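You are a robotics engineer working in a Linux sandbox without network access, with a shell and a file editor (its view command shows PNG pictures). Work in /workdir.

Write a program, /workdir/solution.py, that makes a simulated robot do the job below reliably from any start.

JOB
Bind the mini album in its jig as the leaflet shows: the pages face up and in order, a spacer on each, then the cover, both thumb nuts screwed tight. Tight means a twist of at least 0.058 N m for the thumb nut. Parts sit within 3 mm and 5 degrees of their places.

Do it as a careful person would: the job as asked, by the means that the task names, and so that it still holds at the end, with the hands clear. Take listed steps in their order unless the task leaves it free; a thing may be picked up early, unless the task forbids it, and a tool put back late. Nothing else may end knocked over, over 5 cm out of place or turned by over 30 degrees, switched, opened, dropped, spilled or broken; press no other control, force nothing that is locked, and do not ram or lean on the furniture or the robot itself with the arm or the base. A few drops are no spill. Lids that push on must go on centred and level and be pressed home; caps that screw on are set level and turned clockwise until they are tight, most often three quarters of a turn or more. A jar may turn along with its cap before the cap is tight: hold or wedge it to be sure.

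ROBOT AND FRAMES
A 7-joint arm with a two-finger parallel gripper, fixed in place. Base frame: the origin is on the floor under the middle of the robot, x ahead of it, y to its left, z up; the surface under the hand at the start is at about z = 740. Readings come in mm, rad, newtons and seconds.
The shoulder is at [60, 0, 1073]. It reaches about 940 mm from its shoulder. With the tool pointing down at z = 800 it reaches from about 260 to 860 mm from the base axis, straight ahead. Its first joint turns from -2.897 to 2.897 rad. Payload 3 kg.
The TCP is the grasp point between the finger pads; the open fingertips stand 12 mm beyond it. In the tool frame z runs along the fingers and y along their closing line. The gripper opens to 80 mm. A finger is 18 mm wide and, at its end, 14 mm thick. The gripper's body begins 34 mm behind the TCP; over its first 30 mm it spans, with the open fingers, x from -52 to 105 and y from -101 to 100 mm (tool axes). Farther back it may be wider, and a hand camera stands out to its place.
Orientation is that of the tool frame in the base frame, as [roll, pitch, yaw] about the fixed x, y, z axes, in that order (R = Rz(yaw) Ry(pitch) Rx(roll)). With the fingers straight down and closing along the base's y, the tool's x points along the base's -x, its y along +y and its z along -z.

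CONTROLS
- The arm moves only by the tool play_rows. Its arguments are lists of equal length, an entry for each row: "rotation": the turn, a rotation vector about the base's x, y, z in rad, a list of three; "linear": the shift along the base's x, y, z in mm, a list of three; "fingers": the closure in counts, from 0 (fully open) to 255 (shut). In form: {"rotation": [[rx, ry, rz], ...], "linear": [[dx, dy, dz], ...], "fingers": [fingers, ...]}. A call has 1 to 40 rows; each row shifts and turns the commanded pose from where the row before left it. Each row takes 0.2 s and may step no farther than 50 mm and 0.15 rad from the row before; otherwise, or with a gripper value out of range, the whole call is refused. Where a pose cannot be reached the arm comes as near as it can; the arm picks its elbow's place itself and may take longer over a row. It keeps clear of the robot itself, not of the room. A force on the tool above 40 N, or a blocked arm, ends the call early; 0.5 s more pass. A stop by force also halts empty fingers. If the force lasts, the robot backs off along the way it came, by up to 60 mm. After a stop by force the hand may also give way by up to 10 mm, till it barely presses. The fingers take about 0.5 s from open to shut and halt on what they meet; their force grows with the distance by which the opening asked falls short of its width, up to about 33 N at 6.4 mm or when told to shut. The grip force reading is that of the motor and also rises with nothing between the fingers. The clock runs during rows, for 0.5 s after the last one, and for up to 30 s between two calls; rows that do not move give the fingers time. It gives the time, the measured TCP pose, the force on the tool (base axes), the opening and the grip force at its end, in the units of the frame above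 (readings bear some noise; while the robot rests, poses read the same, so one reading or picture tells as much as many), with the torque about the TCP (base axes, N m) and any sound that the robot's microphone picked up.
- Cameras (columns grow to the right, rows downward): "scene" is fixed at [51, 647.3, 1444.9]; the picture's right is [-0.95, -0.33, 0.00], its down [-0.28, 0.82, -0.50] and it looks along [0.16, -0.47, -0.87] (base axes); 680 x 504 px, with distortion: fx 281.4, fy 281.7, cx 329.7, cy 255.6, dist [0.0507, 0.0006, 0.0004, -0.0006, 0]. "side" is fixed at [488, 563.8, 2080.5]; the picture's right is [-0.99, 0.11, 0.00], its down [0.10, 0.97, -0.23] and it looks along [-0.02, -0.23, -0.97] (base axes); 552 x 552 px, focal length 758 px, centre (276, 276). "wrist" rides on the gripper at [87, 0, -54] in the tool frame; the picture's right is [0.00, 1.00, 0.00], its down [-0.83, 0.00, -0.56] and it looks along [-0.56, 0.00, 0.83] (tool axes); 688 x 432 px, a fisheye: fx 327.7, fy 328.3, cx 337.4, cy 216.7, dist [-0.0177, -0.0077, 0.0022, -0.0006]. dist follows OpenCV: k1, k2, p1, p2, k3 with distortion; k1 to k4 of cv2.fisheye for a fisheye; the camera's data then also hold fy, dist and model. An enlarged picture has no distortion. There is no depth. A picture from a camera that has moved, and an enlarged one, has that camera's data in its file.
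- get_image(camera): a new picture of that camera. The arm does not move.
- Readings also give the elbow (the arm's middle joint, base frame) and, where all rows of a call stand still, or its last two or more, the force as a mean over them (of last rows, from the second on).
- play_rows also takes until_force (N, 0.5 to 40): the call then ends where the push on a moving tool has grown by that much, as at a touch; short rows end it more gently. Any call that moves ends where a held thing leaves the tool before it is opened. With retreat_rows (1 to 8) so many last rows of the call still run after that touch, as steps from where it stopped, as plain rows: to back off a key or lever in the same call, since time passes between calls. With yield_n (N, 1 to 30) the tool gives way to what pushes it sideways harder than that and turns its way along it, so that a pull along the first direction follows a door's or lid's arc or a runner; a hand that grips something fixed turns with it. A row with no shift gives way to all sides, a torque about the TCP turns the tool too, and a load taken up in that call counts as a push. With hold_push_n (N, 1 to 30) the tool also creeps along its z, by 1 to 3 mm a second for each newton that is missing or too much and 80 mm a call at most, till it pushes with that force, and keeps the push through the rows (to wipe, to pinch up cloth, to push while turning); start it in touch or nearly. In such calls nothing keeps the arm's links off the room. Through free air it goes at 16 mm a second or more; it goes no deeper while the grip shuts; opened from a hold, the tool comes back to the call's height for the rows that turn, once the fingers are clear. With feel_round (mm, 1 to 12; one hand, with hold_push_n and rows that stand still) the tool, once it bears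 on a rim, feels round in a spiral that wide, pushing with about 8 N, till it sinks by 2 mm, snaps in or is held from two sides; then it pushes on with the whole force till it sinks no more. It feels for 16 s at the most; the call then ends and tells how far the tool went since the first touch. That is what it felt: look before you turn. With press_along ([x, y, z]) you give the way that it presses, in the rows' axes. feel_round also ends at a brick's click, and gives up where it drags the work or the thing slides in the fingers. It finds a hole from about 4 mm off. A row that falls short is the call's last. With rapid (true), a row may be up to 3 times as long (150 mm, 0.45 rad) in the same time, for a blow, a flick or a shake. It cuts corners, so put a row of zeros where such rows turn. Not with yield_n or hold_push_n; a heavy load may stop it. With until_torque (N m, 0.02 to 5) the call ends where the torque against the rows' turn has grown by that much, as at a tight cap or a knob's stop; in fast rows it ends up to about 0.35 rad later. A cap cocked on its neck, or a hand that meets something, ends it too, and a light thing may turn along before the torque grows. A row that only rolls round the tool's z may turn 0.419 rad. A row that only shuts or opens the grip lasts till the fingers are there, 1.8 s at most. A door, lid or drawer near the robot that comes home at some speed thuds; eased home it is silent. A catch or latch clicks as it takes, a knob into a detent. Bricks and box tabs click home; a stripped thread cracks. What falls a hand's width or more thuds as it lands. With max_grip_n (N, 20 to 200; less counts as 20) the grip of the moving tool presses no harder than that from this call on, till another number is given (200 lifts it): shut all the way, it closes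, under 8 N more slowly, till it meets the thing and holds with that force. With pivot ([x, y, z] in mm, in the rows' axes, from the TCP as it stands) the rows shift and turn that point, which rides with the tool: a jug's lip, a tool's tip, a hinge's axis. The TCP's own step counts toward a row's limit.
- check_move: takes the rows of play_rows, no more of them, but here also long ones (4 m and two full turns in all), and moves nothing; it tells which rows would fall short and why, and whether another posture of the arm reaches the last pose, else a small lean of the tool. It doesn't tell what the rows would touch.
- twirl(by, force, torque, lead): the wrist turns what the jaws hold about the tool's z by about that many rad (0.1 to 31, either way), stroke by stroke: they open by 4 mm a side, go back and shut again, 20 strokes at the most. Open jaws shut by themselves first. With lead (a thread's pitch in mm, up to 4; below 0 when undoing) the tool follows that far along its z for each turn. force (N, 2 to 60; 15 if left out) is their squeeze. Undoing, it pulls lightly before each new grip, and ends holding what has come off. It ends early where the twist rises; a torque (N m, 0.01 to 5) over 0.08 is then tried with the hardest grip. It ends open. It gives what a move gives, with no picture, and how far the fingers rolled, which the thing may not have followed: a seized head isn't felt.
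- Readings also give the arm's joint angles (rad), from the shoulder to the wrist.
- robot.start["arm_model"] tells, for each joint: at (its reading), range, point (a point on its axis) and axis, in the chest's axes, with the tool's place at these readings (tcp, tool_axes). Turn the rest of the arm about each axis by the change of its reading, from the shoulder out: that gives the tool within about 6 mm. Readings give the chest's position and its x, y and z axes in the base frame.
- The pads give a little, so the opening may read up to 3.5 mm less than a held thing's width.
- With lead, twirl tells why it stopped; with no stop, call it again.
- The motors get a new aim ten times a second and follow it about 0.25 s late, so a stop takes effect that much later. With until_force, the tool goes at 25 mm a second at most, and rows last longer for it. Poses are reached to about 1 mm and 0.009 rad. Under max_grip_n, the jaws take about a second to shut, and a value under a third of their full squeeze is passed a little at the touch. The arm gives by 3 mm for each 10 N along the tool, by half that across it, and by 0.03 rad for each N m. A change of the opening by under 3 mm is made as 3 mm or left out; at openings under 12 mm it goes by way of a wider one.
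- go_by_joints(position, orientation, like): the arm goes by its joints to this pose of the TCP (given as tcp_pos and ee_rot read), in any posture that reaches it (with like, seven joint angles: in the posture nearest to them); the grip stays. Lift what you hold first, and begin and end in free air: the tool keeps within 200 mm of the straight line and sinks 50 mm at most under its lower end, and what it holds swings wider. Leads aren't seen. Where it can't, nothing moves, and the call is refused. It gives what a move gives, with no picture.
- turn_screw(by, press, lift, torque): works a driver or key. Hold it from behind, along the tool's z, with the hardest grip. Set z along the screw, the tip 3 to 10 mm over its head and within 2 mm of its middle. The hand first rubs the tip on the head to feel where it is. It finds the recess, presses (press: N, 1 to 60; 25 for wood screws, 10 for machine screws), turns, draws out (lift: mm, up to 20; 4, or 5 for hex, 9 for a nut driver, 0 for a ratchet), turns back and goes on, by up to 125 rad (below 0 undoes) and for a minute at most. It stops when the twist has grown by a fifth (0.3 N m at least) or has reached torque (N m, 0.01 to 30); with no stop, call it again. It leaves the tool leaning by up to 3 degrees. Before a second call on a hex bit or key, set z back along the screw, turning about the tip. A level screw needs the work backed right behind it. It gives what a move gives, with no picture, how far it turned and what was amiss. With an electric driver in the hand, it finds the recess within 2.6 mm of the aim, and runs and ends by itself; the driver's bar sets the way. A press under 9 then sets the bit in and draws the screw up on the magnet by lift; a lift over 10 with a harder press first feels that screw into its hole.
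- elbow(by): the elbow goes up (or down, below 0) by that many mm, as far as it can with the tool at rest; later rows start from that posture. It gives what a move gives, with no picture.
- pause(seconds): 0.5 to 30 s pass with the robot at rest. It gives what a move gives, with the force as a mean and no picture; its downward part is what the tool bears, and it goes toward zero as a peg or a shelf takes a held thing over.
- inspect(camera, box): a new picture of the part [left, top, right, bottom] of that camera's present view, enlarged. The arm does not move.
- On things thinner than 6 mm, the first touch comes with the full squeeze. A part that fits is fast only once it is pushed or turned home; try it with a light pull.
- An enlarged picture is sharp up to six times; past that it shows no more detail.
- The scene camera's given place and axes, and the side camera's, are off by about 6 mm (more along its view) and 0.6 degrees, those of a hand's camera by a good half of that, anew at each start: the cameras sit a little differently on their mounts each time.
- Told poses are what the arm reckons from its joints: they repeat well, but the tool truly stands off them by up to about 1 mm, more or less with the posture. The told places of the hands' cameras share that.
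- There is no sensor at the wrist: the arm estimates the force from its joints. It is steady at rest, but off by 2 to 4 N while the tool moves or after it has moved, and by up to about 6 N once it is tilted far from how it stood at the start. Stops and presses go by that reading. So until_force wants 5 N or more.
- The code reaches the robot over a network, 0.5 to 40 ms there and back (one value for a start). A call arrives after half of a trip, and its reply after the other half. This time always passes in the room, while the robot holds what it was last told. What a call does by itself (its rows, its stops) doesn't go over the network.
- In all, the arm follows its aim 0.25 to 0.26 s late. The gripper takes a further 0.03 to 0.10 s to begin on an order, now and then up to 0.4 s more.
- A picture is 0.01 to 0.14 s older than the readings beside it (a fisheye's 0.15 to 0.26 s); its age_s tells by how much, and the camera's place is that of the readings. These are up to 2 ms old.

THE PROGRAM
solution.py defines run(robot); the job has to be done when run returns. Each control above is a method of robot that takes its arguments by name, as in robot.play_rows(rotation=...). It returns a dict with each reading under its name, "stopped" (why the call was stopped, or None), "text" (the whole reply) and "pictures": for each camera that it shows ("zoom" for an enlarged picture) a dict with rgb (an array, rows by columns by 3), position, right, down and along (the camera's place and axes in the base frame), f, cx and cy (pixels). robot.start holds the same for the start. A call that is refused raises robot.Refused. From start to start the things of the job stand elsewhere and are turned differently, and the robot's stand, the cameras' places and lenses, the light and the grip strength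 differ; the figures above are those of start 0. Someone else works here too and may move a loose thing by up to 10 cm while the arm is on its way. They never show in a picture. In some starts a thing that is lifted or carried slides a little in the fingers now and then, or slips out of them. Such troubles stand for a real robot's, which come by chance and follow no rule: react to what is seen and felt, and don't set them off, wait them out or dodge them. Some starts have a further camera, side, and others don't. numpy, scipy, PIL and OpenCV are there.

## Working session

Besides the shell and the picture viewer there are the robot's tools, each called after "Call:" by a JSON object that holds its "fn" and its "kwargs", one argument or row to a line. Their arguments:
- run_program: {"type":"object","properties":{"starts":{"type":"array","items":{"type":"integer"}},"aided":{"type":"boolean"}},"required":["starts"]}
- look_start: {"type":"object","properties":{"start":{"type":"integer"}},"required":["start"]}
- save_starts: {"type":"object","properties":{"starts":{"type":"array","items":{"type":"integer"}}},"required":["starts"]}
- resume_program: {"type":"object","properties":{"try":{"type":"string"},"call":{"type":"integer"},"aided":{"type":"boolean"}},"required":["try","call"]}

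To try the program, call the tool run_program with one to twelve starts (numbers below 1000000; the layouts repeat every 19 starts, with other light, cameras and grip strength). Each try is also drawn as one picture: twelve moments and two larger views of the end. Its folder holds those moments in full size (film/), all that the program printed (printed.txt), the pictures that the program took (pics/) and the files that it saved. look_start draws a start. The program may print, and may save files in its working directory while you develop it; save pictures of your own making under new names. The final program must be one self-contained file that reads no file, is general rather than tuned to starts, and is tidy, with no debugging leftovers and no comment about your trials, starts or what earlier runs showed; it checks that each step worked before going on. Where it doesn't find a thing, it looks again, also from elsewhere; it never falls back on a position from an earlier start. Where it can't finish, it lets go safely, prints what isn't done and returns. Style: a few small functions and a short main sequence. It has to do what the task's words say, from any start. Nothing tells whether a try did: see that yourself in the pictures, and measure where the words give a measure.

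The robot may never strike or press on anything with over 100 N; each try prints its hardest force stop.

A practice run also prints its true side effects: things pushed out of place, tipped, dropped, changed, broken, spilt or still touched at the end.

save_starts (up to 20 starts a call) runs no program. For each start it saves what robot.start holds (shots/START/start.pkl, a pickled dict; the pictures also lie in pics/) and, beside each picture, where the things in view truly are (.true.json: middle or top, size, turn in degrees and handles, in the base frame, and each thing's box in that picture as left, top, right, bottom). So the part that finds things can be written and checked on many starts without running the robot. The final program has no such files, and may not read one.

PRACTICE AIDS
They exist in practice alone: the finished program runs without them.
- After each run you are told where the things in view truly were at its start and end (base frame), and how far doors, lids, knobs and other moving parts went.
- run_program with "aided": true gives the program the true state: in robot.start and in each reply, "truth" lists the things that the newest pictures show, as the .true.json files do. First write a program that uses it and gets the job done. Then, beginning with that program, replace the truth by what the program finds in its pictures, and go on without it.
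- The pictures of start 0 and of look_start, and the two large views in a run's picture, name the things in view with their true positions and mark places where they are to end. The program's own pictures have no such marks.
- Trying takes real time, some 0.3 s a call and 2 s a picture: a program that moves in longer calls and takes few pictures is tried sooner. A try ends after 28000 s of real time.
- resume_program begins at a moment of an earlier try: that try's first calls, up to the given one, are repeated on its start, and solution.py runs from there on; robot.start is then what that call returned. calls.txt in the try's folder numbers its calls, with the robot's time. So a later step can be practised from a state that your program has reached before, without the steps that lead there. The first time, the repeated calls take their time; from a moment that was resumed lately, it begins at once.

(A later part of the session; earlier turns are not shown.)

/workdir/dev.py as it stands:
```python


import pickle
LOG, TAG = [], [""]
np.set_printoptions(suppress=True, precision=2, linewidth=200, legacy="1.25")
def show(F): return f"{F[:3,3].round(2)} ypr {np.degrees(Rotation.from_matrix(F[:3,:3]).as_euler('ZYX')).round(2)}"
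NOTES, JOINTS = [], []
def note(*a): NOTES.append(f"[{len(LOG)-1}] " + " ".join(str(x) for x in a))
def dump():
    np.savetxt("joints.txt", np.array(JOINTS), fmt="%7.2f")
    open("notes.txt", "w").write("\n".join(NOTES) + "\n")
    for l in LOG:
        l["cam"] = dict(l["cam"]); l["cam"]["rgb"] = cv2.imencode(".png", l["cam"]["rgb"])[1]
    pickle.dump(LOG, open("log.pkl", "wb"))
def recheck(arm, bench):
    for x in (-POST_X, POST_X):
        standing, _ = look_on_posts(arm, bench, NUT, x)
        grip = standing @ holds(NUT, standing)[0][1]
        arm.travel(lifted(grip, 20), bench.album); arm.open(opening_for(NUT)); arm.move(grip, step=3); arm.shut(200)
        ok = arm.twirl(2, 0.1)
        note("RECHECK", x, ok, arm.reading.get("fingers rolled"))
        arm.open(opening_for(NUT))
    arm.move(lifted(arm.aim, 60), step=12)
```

```bash
cd /workdir && cat build.sh && wc -l vis.py arm.py main.py dev.py stage.py && cat main.py
```

```text
#!/bin/sh
cd /workdir
if [ "$1" = final ]; then cat vis.py arm.py main.py | grep -v '#D$' > solution.py; else cat vis.py dev.py arm.py ${1:-main.py} > solution.py; fi
python -m py_compile solution.py
  472 vis.py
  162 arm.py
  485 main.py
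   23 dev.py
   37 stage.py
 1179 total


# ---- The job ----

ORDER = [HEART, SPACER, STAR, SPACER, LEAF, SPACER, BUTTERFLY, SPACER, FLOWER, SPACER, COVER]
VIEWPOINTS = [(0, 0.5), (120, 0.15), (-120, 0.15), (0, -0.2), (-120, 0.5), (120, 0.5)]
PIN = block((-4, 4), (-4, 4), (PIN_TOP, PIN_TOP), 4)
JIG = np.vstack([block((-95, 95), (-46, 46), (0, 0), 5), PIN + (0, 34, 0), PIN - (75, 0, 0), PIN + (75, 0, 0)])
SIDE_WALL = block((348, 348), (-300, 400), (-20, 260), 10)
TIGHT, TIGHT_ENOUGH = 0.11, 0.075
# Below their threads the posts are wider; a part that circles on its way down finds its way over that step.
HELIX = [pose((1.5 * np.cos(k * np.pi / 4), 1.5 * np.sin(k * np.pi / 4), 4 - k / 6)) for k in range(25)]


@dataclass
class Bench:
    """The album back's pose, points on the leaflet, the height of the stack, and whether a nut may lie tipped."""
    album: np.ndarray
    leaflet: np.ndarray
    height: float = 0
    nut_fell: bool = False

    def spot(self):
        """A free place on the cover."""
        return self.album @ pose((0, -8, self.height))

    def seat(self, part, bottom=None, x=0):
        """The part's pose on the posts, with its underside on the stack or `bottom` above the album back."""
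        y = POST_Y if part in (SPACER, NUT) else 0
        return self.album @ pose((x, y, part.thickness + (self.height if bottom is None else bottom)))

    def stack(self):
        """The top of the stack, with room for a page's raised ornament."""
        top, ornament = block((-70, 70), (-29, 29), (0, 0), 7), block((-15, 15), (-24, 8), (4, 4), 6)
        return carry(lifted(self.album, self.height), np.vstack([top, ornament]))

    def posts(self):
        post = block((-7, 7), (POST_Y - 7, POST_Y + 7), (self.height, POST_TOP + 4), 7)
        return carry(self.album, np.vstack([post - (POST_X, 0, 0), post + (POST_X, 0, 0)]))

    def obstacles(self):
        return np.vstack([self.leaflet, self.stack(), self.posts(), carry(self.album, np.vstack([JIG, SIDE_WALL]))])

    def find_posts(self, view):
        """The album back has play in its jig, so its pose is renewed where a view shows the posts well."""
        frame, share = fit(POSTS, view, self.album, SHIFTED, NARROW)
        note("  posts", (carry(inverse(self.album) @ frame, (0, 21, 41)) - (0, 21, 41)).round(2), round(share, 2))  #D
        if share > 0.75:
            self.album = frame

    def blocks(self, part, tool):
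        return gaps(lifted(tool, 5), opening_for(part), self.obstacles()).min() < 3

    def resting(self, part, guess, eye):
        """Moves the guess along the line of sight onto the stack or the jig, if that line meets one of them."""
        sight = eye - guess[:3, 3]
        for size, height in (((70, 29), self.height), ((95, 46), 0)):
            raised = pose(sight / sight[2] * (BACK_TOP + height + part.thickness - guess[2, 3])) @ guess
            if (abs(carry(inverse(self.album), raised[:3, 3])[:2]) < size).all():
                return raised
        return guess


def overview(album, x, lean):
    """A tool pose high above the bench; with a lean of 0.5 the camera looks straight down."""
    return hand_over(album @ QUARTER_TURN, (-40, -x, 290)) @ pose(turn=(0, lean, 0))


def facing_away(frame):
    return frame if frame[:3, 1] @ frame[:3, 3] > 0 else frame @ HALF_TURN


def first_views(arm):
    """The pictures of the start, then new ones with the hand raised and turned."""
    yield from map(View, arm.robot.start["pictures"].values())
    for turn in (0, -1.3, 2.6):
        arm.move(lifted(arm.aim, 30) @ pose(turn=turn * UP))
        yield arm.look()
        yield View(arm.robot.get_image(camera="scene")["pictures"]["scene"])


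def find_album(arm):
    """The album back's pose, with y toward the posts."""
    for view in first_views(arm):
        score, guess = search(BACK, view, np.array([250, 0, BACK_TOP]), 700, 4)[0]
        note("album guess", round(score, 2), show(guess))  #D
        if score > 0.6:
            arm.move(overview(facing_away(guess), *VIEWPOINTS[0]))
            view = arm.look()
            score, guess = search(BACK, view, guess[:3, 3], 100)[0]
            frame, share = fit(BACK, view, guess)
            note("album", round(score, 2), round(share, 2), show(frame))  #D
            if score > 0.7 and share > 0.7:
                arm.white = view.white
                return facing_away(level([*frame[:2, 3], BACK_TOP], yaw_of(frame)))
    raise Unfinished("the jig with the album back was not found")


def survey(arm):
    """Finds the album, calibrates the wrist camera on it and measures what the hand must keep clear of."""
    album, views, pair = find_album(arm), [], []
    for x in (-40, 40):
        arm.move(overview(album, x, -0.2))
        pair.append(arm.look())
    for yaw, roll, pitch, height in ((1.57, 0, 0, 111), (3.1, 0, 0, 75), (1.57, 0, 0.5, 91), (0, 0.4, 0.4, 91),
                                     (0, -0.4, 0.4, 91), (0, 0, 0, 56)):
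        arm.move(hand_over(album @ pose(turn=yaw * UP), (0, 0, height)) @ pose(turn=(roll, pitch, 0)))
        views.append(arm.look(ZOOM))
    arm.mount, album = calibrate(views, album)
    album, share = fit(POSTS, views[-1], album, SHIFTED, NARROW)
    note("mount", show(arm.mount), "album", show(album), round(share, 2))  #D
    if share < 0.4:
        raise Unfinished("the posts of the album back were not found")
    for view in pair:
        view.mount = arm.mount
    return Bench(album, leaflet_points(pair, album))


def opening_for(part):
    return part.width + (4 if part is SPACER else 10)


def holds(part, frame):
    """The ways to take the part with its near end in view, plainest first: its pose, and the tool's in its frame."""
    if part is NUT:
        return [(frame @ pose(turn=yaw * UP), hand_over(pose(6.5 * UP)) @ pose(turn=(0, lean, 0)))
                for lean in (0, -0.25, 0.25, -0.4, 0.4) for yaw in np.radians(np.arange(0, 360, 15))]
    return [(frame, hand_over(turn, (x, 0, FINGERTIP - 3.5)))
            for x in (0, -14, -21, -28) for turn in (np.eye(4), HALF_TURN)]


def drawback(bench, part, frame, hold, others, failed):
    """What speaks against a hold: little room, a lean or an offset, the wrist's limit, an earlier failure."""
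    tool = frame @ hold
    crowding = np.exp(-gaps(tool, opening_for(part), np.vstack([bench.obstacles(), others])) / 6).sum()
    awkward = 2.5 * tilt_of(hold) + (hold[0, 3] / 22) ** 2 + 0.2 * (hold[1, 1] < 0) + 0.02 * abs(wrist_twist(tool) + 1)
    tried = sum(np.linalg.norm((tool - old)[:3, 3]) < 10 and abs(tool - old)[:3, :3].max() < 0.3 for old in failed)
    strained = 5 * (abs(wrist_twist(tool)) > 2.7) + 20 * (not in_reach(tool))
    return crowding + awkward + strained + 3 * (tried + bench.blocks(part, tool))


def best_hold(bench, part, frame, others=np.zeros((0, 3)), failed=()):
    """The hold with the least drawback: that drawback, the part's pose, and the tool's in its frame."""
    return min(((drawback(bench, part, *way, others, failed), *way) for way in holds(part, frame)), key=itemgetter(0))


def sightings(view, bench, part, fallen):
    """The poses of loose parts of this kind that the view shows, rated by how well each is seen or how high it lies."""
    centre = np.array([*carry(bench.album, (0, -20, 0))[:2], (TABLE if part is NUT else REST_TOP) + part.thickness])
    lookalikes = np.vstack([bench.leaflet, bench.posts()]) if part is NUT else bench.leaflet
    lookalikes = view.project(lookalikes[lookalikes[:, 2] > centre[2]])
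    for score, guess in search(part, view, centre, 440, count=8 if part in (SPACER, NUT) else 2):
        if score < 0.35 or (np.linalg.norm(view.project(guess[:3, 3]) - lookalikes, axis=1) < 7).any():
            continue
        guess = bench.resting(part, aligned(guess, bench.album) if part is SPACER else guess, view.frame[:3, 3])
        frame, share = fit(part, view, guess, STANDING if part is NUT else LYING)
        if fallen and part is not NUT:
            frame, share = fit_aslant(part, view, guess, (frame, share))
        note("  seen", round(score, 2), round(share, 2), part is not SPACER or has_holes(view, frame), show(inverse(bench.album) @ frame))  #D
        if share > 0.4 and frame[2, 3] > TABLE - 6 and (part is not SPACER or has_holes(view, frame)):
            yield frame, share
    if part is SPACER:
        for frame in by_holes(view, centre, 440):
            note("  pair", show(inverse(bench.album) @ frame))  #D
            yield aligned(frame, bench.album), 0.6 + 0.4 * np.clip(frame[2, 3] - centre[2] - 2.5, 0, 2)


def let_go(arm, part):
    arm.open(opening_for(part))
    arm.move(backed(arm.aim, 50), step=12)
    arm.open()


def grasp(arm, bench, part, frame, hold):
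    """Looks at the part from close by and takes it; gives its pose in the tool frame, or None."""
    if not arm.travel(frame @ hold @ pose((8, 0, -62)), bench.album):
        return None
    frame = fit_close(part, arm.look(ZOOM), frame)
    if frame is None:
        return None
    grip = frame @ hold
    arm.open(opening_for(part))
    arm.move(backed(grip, 30), grip, step=3, until_force=8)
    note("at grip", (arm.tool - grip)[:3, 3].round(1), arm.reading["force"])  #D
    force, leeway = 200 if part in (SPACER, NUT) else 20, 8 if part is NUT else 3.5
    if np.linalg.norm((arm.tool - grip)[:3, 3]) < 2.7 and abs(arm.shut(force) - part.width) < leeway:
        return inverse(arm.tool) @ frame
    note("GRASP FAILED", arm.reading["width"])  #D
    let_go(arm, part)
    return None


def nudge(arm, bench, part, frame, overhang, by):
    """Presses the shut fingertips on an edge of the part and draws them outward, `by` mm along its y."""
    side = np.copysign(1, by)
    edge = level(carry(frame, (0, side * part.width / 2, 0)), yaw_of(frame))
    touch = hand_over(edge, (0, side * overhang, FINGERTIP))
    if arm.travel(lifted(touch, 50), bench.album):
        arm.open(0)
        arm.move(lifted(touch, 18), lifted(touch, -12), step=1.5, until_force=6)
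        note("touch", (arm.tool - touch)[:3, 3].round(1), arm.reading["force"])  #D
        arm.move(lifted(arm.aim, -2.5), step=1.5, rest=1)
        arm.move(pose(by * edge[:3, 1]) @ arm.aim, step=3, rest=1, until_force=20)
        note("slid", round(by, 1), arm.reading["force"])  #D
        arm.move(lifted(arm.aim, 60), step=12)
        arm.open()


def way_out(part, frame, points):
    """How far along its y a part is best drawn: downhill, or toward the middle of the room between the points."""
    if abs(frame[2, 1]) > 0.1:
        return -np.copysign(25, frame[2, 1])
    x, y, z = carry(inverse(frame), points).T
    beside = y[(abs(x) < 12) & (z > -part.thickness)]
    low, high = beside[beside < 0].max(initial=-100), beside[beside >= 0].min(initial=100)
    least = 4 if high - low > part.width + 28 else 25
    return np.copysign(np.clip(abs(low + high) / 2, least, 25), low + high)


def priority(bench, part, place, lost, failed):
    """A part near where one was `lost` comes first. Spacers are taken from the jig's end of their row, so that
    none is carried over the others, and after a failure from the far end, where there is room to draw them."""
    found_again = 0 if lost is None else max(0, 10 - np.linalg.norm((place - lost)[:2, 3]) / 15)
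    outward = min(6, np.linalg.norm((place - bench.album)[:2, 3]) / 40)
    return found_again + (part is SPACER) * (outward if failed else 6 - outward)


def fetch(arm, bench, part, lost):
    """Takes a loose part of this kind, drawing it free first if need be; gives its pose in the tool frame."""
    failed = []
    for count, viewpoint in enumerate(2 * VIEWPOINTS):
        arm.travel(overview(bench.album, *viewpoint), bench.album)
        arm.untangle()
        view, options = arm.look(), []
        for place, rating in sightings(view, bench, part, fallen=lost is not None or count > 1):
            cost, frame, hold = best_hold(bench, part, place, clutter(view, part, place), failed)
            options.append((cost - 4 * rating - priority(bench, part, place, lost, failed), frame, hold))
        cost, frame, hold = min(options, key=itemgetter(0), default=(np.inf, None, None))
        if cost > 12:
            continue
        note("hold", round(cost, 2), show(inverse(bench.album) @ frame), "lean", round(tilt_of(hold), 2), hold[0, 3], hold[1, 1], gaps(frame @ hold, opening_for(part), bench.obstacles()).round(1))  #D
        tries = sum((abs(carry(inverse(frame), tool[:3, 3])[:2]) < (40, 12)).all() for tool in failed)
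        by_jig = part is SPACER and frame[2, 3] < BACK_TOP + 2 and bench.blocks(part, frame @ hold)
        if by_jig or tries % 3 == 2:
            around = bench.obstacles() if by_jig else clutter(view, part, frame)
            nudge(arm, bench, part, frame, -4, way_out(part, frame, around))
        elif (held := grasp(arm, bench, part, frame, hold)) is not None:
            return held
        failed.append(frame @ hold)
    raise Unfinished(f"no {part.name} could be found and taken")


def in_hand(arm, part, held, on_posts=False):
    """The part's pose in the tool frame. A sideways slide needs clear evidence, and the posts allow none."""
    if arm.reading["width"] < part.width - 4:
        raise Slipped
    view, slack = arm.look(ZOOM), STANDING if part is NUT else LOOSE
    near, near_share = fit(part, view, arm.tool @ held, slack, NARROW)
    far, far_share = fit(part, view, arm.tool @ held, slack, WIDE)
    evidence = 0.1 if np.linalg.norm((far - near)[:2, 3]) < 1.5 else 1 if on_posts else 0.2
    arm.seen = (far, far_share) if far_share > near_share + evidence else (near, near_share)  #D
    if far_share > near_share + 0.1: note("FAR" if far_share > near_share + evidence else "FAR-refused", round(near_share, 2), round(far_share, 2), show(inverse(near) @ far))  #D
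    return inverse(arm.tool) @ (far if far_share > near_share + evidence else near)


def put_down(arm, bench, part, place, held):
    arm.travel(lifted(place, 10) @ inverse(held), bench.album)
    arm.move(lifted(place, -1) @ inverse(held), step=1.5, until_force=6)
    let_go(arm, part)


def spiral(count):
    """Sideways offsets that spread out evenly from nothing."""
    return pose(0.45 * np.sqrt(count) * np.array([np.cos(2.4 * count), np.sin(2.4 * count), 0]))


def thread_on(arm, bench, part, held):
    """Lowers the part over the posts in stages, going back one where it catches; puts it back if that fails."""
    origin = arm.tool @ held
    levels = [POST_TOP + 3, POST_TOP - 3.5, THREAD_FOOT + 2, max(THREAD_FOOT - 3.5, bench.height - 1)]
    gap = hole_places(part, origin) - hole_places(part, bench.seat(part, POST_TOP))
    stage, misses = 2 if abs(gap[:, :2]).max() < 3 and gap[:, 2].max() < -2 else 0, [0] * len(levels)
    if stage == 0:
        arm.travel(lifted(bench.seat(part, levels[0]), 3) @ inverse(held), bench.album)
    while stage < len(levels) and sum(misses) < 14:
        target = bench.seat(part, levels[stage]) @ spiral(misses[1] if stage < 2 else 0)
        if stage == 3:
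            arm.play([target @ offset @ inverse(held) for offset in HELIX])
        arm.move(target @ inverse(held), step=3)
        held = in_hand(arm, part, held, on_posts=stage > 1)
        error = hole_places(part, arm.tool @ held) - hole_places(part, target)
        note("  level", levels[stage], "err", (error @ bench.album[:3, :3]).round(2).tolist(), "q", round(arm.seen[1], 2), "off", (hole_places(part, inverse(bench.album) @ arm.tool @ held)[:, :2] - [(-45, 21), (45, 21)]).round(2).tolist(), "F", arm.reading["force"][2], "held", held[:3, 3].round(1), arm.reading["width"])  #D
        if error[:, 2].max() < 1.9 if stage else abs(error).max() < 1.3:
            stage += 1
        else:
            misses[stage] += 1
            stage = max(stage - 1, 0)
    if stage == 0:
        put_down(arm, bench, part, origin, held)
    elif stage == len(levels):
        floor = max(PIN_TOP + 2, bench.height + 4 * (part is SPACER))
        bottom = max(bench.height, floor + 1 + FINGERTIP - held[2, 3] - part.thickness)
        arm.move(bench.seat(part, min(bottom, levels[-1])) @ inverse(held), step=3, until_force=8)


def look_on_posts(arm, bench, part, x=0):
    """The part's pose on the posts, or None if it is not there, and whether it is down on the stack."""
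    arm.travel(hand_over(bench.album @ QUARTER_TURN, (0, -x, 111)), bench.album)
    arm.open()
    view = arm.look(ZOOM)
    if part is not NUT:
        bench.find_posts(view)
    seat = bench.seat(part, x=x)
    model, slack = TOPS.get(part.name, (part, STACKED))
    fits = [fit(model, view, lifted(seat, rise), slack) for rise in np.arange(0, POST_TOP - bench.height, 5)]
    frame, share = max(fits, key=lambda result: result[1])
    note("PLACED", part.name, show(inverse(seat) @ frame), [round(q, 2) for f, q in fits], arm.reading["clock"])  #D
    if part is not NUT: note("  spine", round(spine_likeness(view, part, frame), 2))  #D
    if share < 0.45 or part is not NUT and spine_likeness(view, part, frame) < 0.5:
        return None, False
    return frame, -3.5 < frame[2, 3] - seat[2, 3] < 2.5 and tilt_of(frame) < 0.08


@contextmanager
def carrying(part):
    """Ends the attempt, but not the job, if the part slips out of the fingers."""
    try:
        yield
    except Slipped:
        print(f"The {part.name} slipped out of the fingers; looking for it.")


def add_layer(arm, bench, part):
    """Threads the part on. Where it stays hanging on the posts, it is tipped level or taken again there."""
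    hanging = lost = None
    TAG[0] = f"{part.name} {bench.height}"  #D
    for _ in range(6):
        with carrying(part):
            if hanging is None:
                thread_on(arm, bench, part, fetch(arm, bench, part, lost))
            elif hanging[2, 1] > 0.2:
                nudge(arm, bench, part, hanging, 10, 0)
            elif (held := grasp(arm, bench, part, *best_hold(bench, part, hanging)[1:])) is not None:
                thread_on(arm, bench, part, held)
        lost = arm.tool
        arm.open(part.width + 6)
        hanging, seated = look_on_posts(arm, bench, part)
        if seated:
            bench.height += part.thickness
            return
    raise Unfinished(f"the {part.name} is not down on the posts")


def shift_nut(arm, bench, take, leave):
    """Takes the nut on the cover with the tool at one pose and lets go of it at the other."""
    arm.travel(backed(take, 30), bench.album)
    arm.open(2 * NUT.width)
    if arm.move(take, step=3, until_force=8):
        arm.shut(200)
        arm.move(lifted(take, 10), lifted(leave, 10), leave, step=3)
    let_go(arm, NUT)


def set_upright(arm, bench):
    """Rolls the nut on the cover a quarter turn at a time until it stands; gives its pose, or None if it is gone."""
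    spot = bench.spot()
    for _ in range(7):
        views = []
        for turn in (QUARTER_TURN, np.eye(4)):
            arm.travel(hand_over(spot @ turn, (0, 0, 70)), bench.album)
            views.append(arm.look(ZOOM))
        foot, quarters = lie_of_nut(views, spot)
        note("LIE", quarters, foot is not None and show(inverse(spot) @ foot))  #D
        if not quarters:
            return None if foot is None else lifted(foot, NUT.thickness)
        turn = np.eye(4) if foot[:3, 0] @ spot[:3, 1] > 0 else HALF_TURN
        shift_nut(arm, bench, *(hand_over(place @ turn, (0, 0, 17)) for place in (foot, spot)))
        shift_nut(arm, bench, *(hand_over(spot, (6 * way, 0, 17)) @ pose(turn=(0, 0.7 * way, 0)) for way in (1, -1)))
    raise Unfinished("a thumb nut could not be set upright")


def bring_nut(arm, bench, tip, lost):
    """Brings a nut over the post's tip. One that is askew in the fingers, or may have tipped over in a fall,
    is set upright on the cover and taken again."""
    standing = None
    for _ in range(5):
        held = None if standing is None else grasp(arm, bench, NUT, *holds(NUT, standing)[0])
        upright = held is not None or not bench.nut_fell
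        held = fetch(arm, bench, NUT, lost) if held is None else held
        if upright and tilt_of(held) < 0.1 and arm.reading["width"] > NUT.width - 4:
            arm.travel(lifted(tip, 6) @ inverse(held), bench.album)
            seen = in_hand(arm, NUT, held)
            note("nut in hand", (seen - held)[:3, 3].round(2), round(arm.seen[1], 2))  #D
            if np.linalg.norm((seen - held)[:3, 3]) < 2:
                return held
            held = seen
        put_down(arm, bench, NUT, lifted(bench.spot(), NUT.thickness), held)
        standing = set_upright(arm, bench)
        bench.nut_fell |= standing is None
    raise Unfinished("a thumb nut could not be taken straight")


def set_on_tip(arm, bench, tip, held):
    """Lowers the nut at one spot after another until it sinks over the post's tip; else leaves it on the cover."""
    for count in range(20):
        grip = lifted(tip @ spiral(count), -3.5) @ inverse(held)
        arm.move(lifted(grip, 6), step=3, rest=1)
        arm.move(grip, step=1.5)
        note("on tip", ((arm.tool - grip)[:3, 3] @ tip[:3, :3]).round(1), arm.reading["force"], spiral(count)[:2, 3].round(1))  #D
        if (arm.tool - grip)[2, 3] < 1.5:
            return True
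    put_down(arm, bench, NUT, lifted(bench.spot(), NUT.thickness), held)
    return False


def screw_down(arm):
    """Turns the nut until two tries in a row end at the torque; gives how far it turned, or None if they never do."""
    arm.shut(200)
    stops = turned = 0
    for torque in 5 * [TIGHT] + 2 * [TIGHT_ENOUGH]:
        stops = stops + 1 if arm.twirl(2 if stops else 20, torque) else 0
        turned += arm.reading["fingers rolled"]
        if stops == 2:
            return turned
    return None


def add_nut(arm, bench, x, standing=None):
    """Screws a nut down on the post at x, fetching one unless it is `standing` there; gives how far it turned."""
    TAG[0] = f"nut {x}"  #D
    tip, turned, lost = bench.seat(NUT, POST_TOP, x), None, None
    for _ in range(8):
        with carrying(NUT):
            if standing is not None:
                grip = standing @ holds(NUT, standing)[0][1]
                arm.travel(lifted(grip, 20), bench.album)
                arm.open(opening_for(NUT))
                arm.move(grip, step=3)
            if standing is not None or set_on_tip(arm, bench, tip, bring_nut(arm, bench, tip, lost)):
                turned = screw_down(arm)
        lost = arm.tool
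        arm.open(opening_for(NUT))
        standing, seated = look_on_posts(arm, bench, NUT, x)
        if seated and turned is not None:
            return turned
        bench.nut_fell |= standing is None
    raise Unfinished("a thumb nut is not screwed down tight")


def even_up(arm, bench):
    """Tightening one nut eases the other, so they are tightened in turn until one no longer moves.
    The fingers can roll a little on a nut that stands still, which the later rounds allow for."""
    for count, x in enumerate(4 * (-POST_X, POST_X)):
        if add_nut(arm, bench, x, bench.seat(NUT, x=x)) < (0.15 if count < 3 else 0.6):
            return
    raise Unfinished("the thumb nuts do not stay tight")


def stand_clear(arm):
    """Lowers what the fingers still hold until it touches, lets go and raises the hand."""
    with suppress(Slipped, arm.robot.Refused):
        if arm.fingers == 255:
            arm.move(lifted(arm.aim, TABLE + FINGERTIP - arm.aim[2, 3]), step=3, until_force=6)
    with suppress(Slipped, arm.robot.Refused):
        arm.open(arm.reading["width"] + 8)
        arm.move(lifted(arm.aim, 60), step=12)


def run(robot):
    arm, left = Arm(robot), [part.name for part in (*ORDER, NUT, NUT)] + ["last tightening of both nuts"]
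    try:
        bench = survey(arm)
        for part in ORDER:
            add_layer(arm, bench, part)
            left.pop(0)
        for x in (-POST_X, POST_X):
            add_nut(arm, bench, x)
            left.pop(0)
        even_up(arm, bench)
        note("DONE", arm.reading["clock"])  #D
    except (Unfinished, robot.Refused) as trouble:
        stand_clear(arm)
        print(f"Stopped: {trouble}. Not done:", ", ".join(left))
    finally:  #D
        dump()  #D
```

```bash
cd /workdir && cat stage.py && cat arm.py
```

```text
# practice only: tips each nut over on purpose and leaves or drops it somewhere
import random
RNG, STAGED = random.Random(), set()
_fetch, _survey = fetch, survey

def survey(arm):
    RNG.seed(int(sum(arm.robot.start["pictures"]["wrist"]["position"]) * 1000) + SEED)
    return _survey(arm)

def fetch(arm, bench, part, lost):
    held = _fetch(arm, bench, part, lost)
    if part is not NUT or TAG[0] in STAGED:
        return held
    STAGED.add(TAG[0])
    spot, origin = bench.spot(), arm.tool @ held
    LOG[-1]["spot"] = spot
    put_down(arm, bench, NUT, lifted(spot, NUT.thickness), held)
    quarters, mode = RNG.choice((1, 1, 2)), RNG.choice(("cover", "table", "table", "drop", "drop"))
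    for _ in range(quarters):
        shift_nut(arm, bench, *(hand_over(spot, (6 * way, 0, 17)) @ pose(turn=(0, 0.7 * way, 0)) for way in (1, -1)))
    tool = hand_over(spot, (0, 0, 17))
    arm.travel(backed(tool, 30), bench.album); arm.open(40); arm.move(tool, step=3); arm.shut(200)
    held = inverse(tool) @ lifted(spot, NUT.thickness)
    turn = pose(turn=RNG.uniform(0.2, 2.9) * UP)
    if mode == "cover":
        put_down(arm, bench, NUT, lifted(spot, NUT.thickness) @ turn, held)
    else:
        place = bench.album @ pose((RNG.choice((-1, 1)) * RNG.uniform(120, 140), RNG.uniform(-130, -10), TABLE - BACK_TOP + NUT.thickness)) @ turn
        if mode == "table":
            put_down(arm, bench, NUT, place, held)
        else:
            arm.travel(lifted(place, 78) @ inverse(held) @ pose(turn=(RNG.uniform(-0.3, 0.3), RNG.uniform(0, 0.4), 0)), bench.album)
            arm.open(28)
    note("STAGED", quarters, mode)
    raise Slipped


# ---- Moving ----

SHOULDER = (60, 0, 1073)
CROSSING = 835
FINGERTIP = 12
ZOOM = [184, 70, 494, 420]


class Unfinished(Exception):
    """The job cannot be taken further."""


class Slipped(Unfinished):
    def __str__(self):
        return "a part slipped out of the fingers"


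def hand_over(frame, offset=(0, 0, 0)):
    """The tool pose with the fingers pointing at the face of `frame` and closing along its y."""
    return frame @ pose(offset, (0, np.pi, 0))


def backed(tool, by):
    return tool @ pose(-by * UP)


def at_crossing(tool):
    return lifted(tool, max(0, CROSSING - tool[2, 3]))


def wrap(angle):
    return (angle + np.pi) % (2 * np.pi) - np.pi


def wrist_twist(tool):
    """About how far the last joint stands from the middle of its range at this tool pose."""
    return wrap(yaw_of(tool) + np.pi - np.arctan2(tool[1, 3], tool[0, 3] - SHOULDER[0]) - np.pi / 4)


def in_reach(tool):
    """The wrist lies 207 mm behind the TCP and 88 mm to any side; the stretched arm brings it 719 mm out."""
    x, y, z = carry(inverse(backed(tool, 207)), SHOULDER)
    return np.hypot(np.hypot(x, y) - 88, z) < 714


def gaps(tool, opening, obstacles):
    """How far the fingers, the hand, its bracket, its camera and the wrist each stay from the points."""
    x, y, z = carry(inverse(tool), obstacles).T
    boxes = [(-9, 9, opening / 2, opening / 2 + 14, FINGERTIP), (-21, 21, -102, 102, -37), (-52, 0, -16, 16, -48),
             (0, 110, -25, 25, -51), (-45, 45, -45, 45, -120)]
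    return np.array([np.max([back - x, x - front, inner - abs(y), abs(y) - outer, z - end], 0).min()
                     for back, front, inner, outer, end in boxes])


def path(start, end, step, twist):
    """Poses along a straight line, turning the short way unless the wrist's `twist` leaves no room for it."""
    shift = end[:3, 3] - start[:3, 3]
    spin = wrap(yaw_of(end) - yaw_of(start))
    twist += spin + wrap(wrist_twist(end) - wrist_twist(start) - spin)
    spin += wrap(twist) - twist
    lean = Rotation.from_matrix((pose(turn=spin * UP) @ start)[:3, :3].T @ end[:3, :3]).as_rotvec()
    count = int(np.ceil(max(np.linalg.norm(shift) / step, (abs(spin) + np.linalg.norm(lean)) / 0.14) - 0.01))
    poses = []
    for part in np.linspace(0, 1, count + 1)[1:]:
        poses.append(pose(turn=part * spin * UP) @ start @ pose(turn=part * lean))
        poses[-1][:3, 3] = start[:3, 3] + part * shift
    return poses


class Arm:
    """Keeps track of the commanded pose, the fingers and the wrist camera's corrections."""

    def __init__(self, robot):
        self.robot, self.reading = robot, robot.start
        self.aim, self.fingers, self.mount, self.white = self.tool, 0, np.eye(4), None

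    @property
    def tool(self):
        return pose(self.reading["tcp_pos"], Rotation.from_euler("xyz", self.reading["ee_rot"]).as_rotvec())

    def play(self, poses, **options):
        """One row for each pose; False if the call ended early. What is rounded off a row goes into the next."""
        for first in range(0, len(poses), 40):
            shifts, turns = [], []
            for target in poses[first:first + 40]:
                shifts.append(np.round(target[:3, 3] - self.aim[:3, 3], 1))
                turns.append(np.round(Rotation.from_matrix(target[:3, :3] @ self.aim[:3, :3].T).as_rotvec(), 3))
                position = self.aim[:3, 3] + shifts[-1]
                self.aim = pose(turn=turns[-1]) @ self.aim
                self.aim[:3, 3] = position
            self.reading = self.robot.play_rows(rotation=np.array(turns).tolist(), linear=np.array(shifts).tolist(),
                                                fingers=[self.fingers] * len(turns), **options)
            JOINTS.append((len(LOG) - 1, self.reading["clock"], *self.reading["tcp_pos"], *self.reading["joint angles"], *self.reading["elbow"], *(self.tool - self.aim)[:3, 3]))  #D
            if self.reading["stopped"] or "out of reach" in self.reading["text"]:
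                note("STOP", (self.reading["stopped"] or self.reading["text"].split("out of reach")[1])[:90], self.reading["tcp_pos"], self.reading["force"], self.reading["width"], self.reading["clock"])  #D
                self.aim = self.tool
                if "left the tool" in self.reading["text"]:
                    raise Slipped
                return False
        return True

    def move(self, *targets, step=35, rest=3, **options):
        """Goes through the targets. Coming to rest in free air, it draws its record of the aim toward the reading."""
        poses, twist = [], -self.reading["joint angles"][6] - np.pi / 4
        for start, end in zip((self.aim, *targets), targets):
            poses += path(start, end, step, twist)
        arrived = self.play(poses + [targets[-1]] * rest, **options)
        error = inverse(self.aim) @ self.tool
        if rest and np.linalg.norm(error[:3, 3]) < 1.2:
            self.aim = self.aim @ pose(0.3 * error[:3, 3], 0.3 * Rotation.from_matrix(error[:3, :3]).as_rotvec())
        return arrived

    def rise(self, album):
        """Up to the crossing height; where the arm's reach ends on the way, slantwise toward the album."""
        top = at_crossing(self.aim)
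        if self.move(top, step=12, rest=0):
            return True
        way = np.array([*(album - top)[:2, 3], 0])
        return not self.reading["stopped"] and self.move(pose(way / 4) @ top, step=12, rest=0)

    def travel(self, target, album):
        """Up over the posts, across in front of the leaflet, and down."""
        if not self.rise(album):
            return False
        ends = self.aim, at_crossing(target)
        fronts = [pose(min(0, 30 - (inverse(album) @ end)[1, 3]) * album[:3, 1]) @ end for end in ends]
        return self.move(*fronts, ends[1], target)

    def untangle(self):
        """Near its own body the arm swings its elbow aside; high in the air, this brings back its plain posture."""
        joints, (x, y, z), angles = (self.reading[name] for name in ("joint angles", "tcp_pos", "ee_rot"))
        if abs(joints[2]) > 1 and z > 1000:
            like = [np.arctan2(y, x - SHOULDER[0]), 0, 0, joints[3], 0, joints[5], -wrist_twist(self.tool) - np.pi / 4]
            with suppress(self.robot.Refused):
                self.reading = self.robot.go_by_joints(position=[x, y, z], orientation=angles, like=like)
            note("UNTANGLE", joints, self.reading["joint angles"], self.reading["stopped"], (self.tool - self.aim)[:3, 3].round(1))  #D
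            self.aim = self.tool

    def open(self, width=80):
        self.fingers = int(round(255 * (1 - min(width, 80) / 80)))
        self.play([self.aim] * 2)

    def shut(self, force=20):
        self.fingers = 255
        self.play([self.aim] * 2, max_grip_n=force)
        return self.reading["width"]

    def twirl(self, by, torque):
        """Screws what stands between the jaws; True if the twist rose to the torque."""
        self.reading = self.robot.twirl(by=by, lead=PITCH, torque=torque)
        self.aim, self.fingers = self.tool, int(255 * (1 - self.reading["width"] / 80))
        note("twirl", torque, self.reading["stopped"], self.reading.get("fingers rolled"), self.reading["tcp_pos"], self.reading["force"], self.reading["width"], self.reading["joint angles"][6], "CRACK" * ("crack" in self.reading["text"]))  #D
        if "hold nothing" in self.reading["text"]:
            raise Slipped
        return "rose to the torque" in self.reading["text"]

    def look(self, box=None):
        reply = self.robot.inspect(camera="wrist", box=box) if box else self.robot.get_image(camera="wrist")
        LOG.append(dict(cam=reply["pictures"]["zoom" if box else "wrist"], tool=self.tool, aim=self.aim.copy(), mount=self.mount, white=self.white, tag=TAG[0]))  #D
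        return View(reply["pictures"]["zoom" if box else "wrist"], self.mount, self.white)
```

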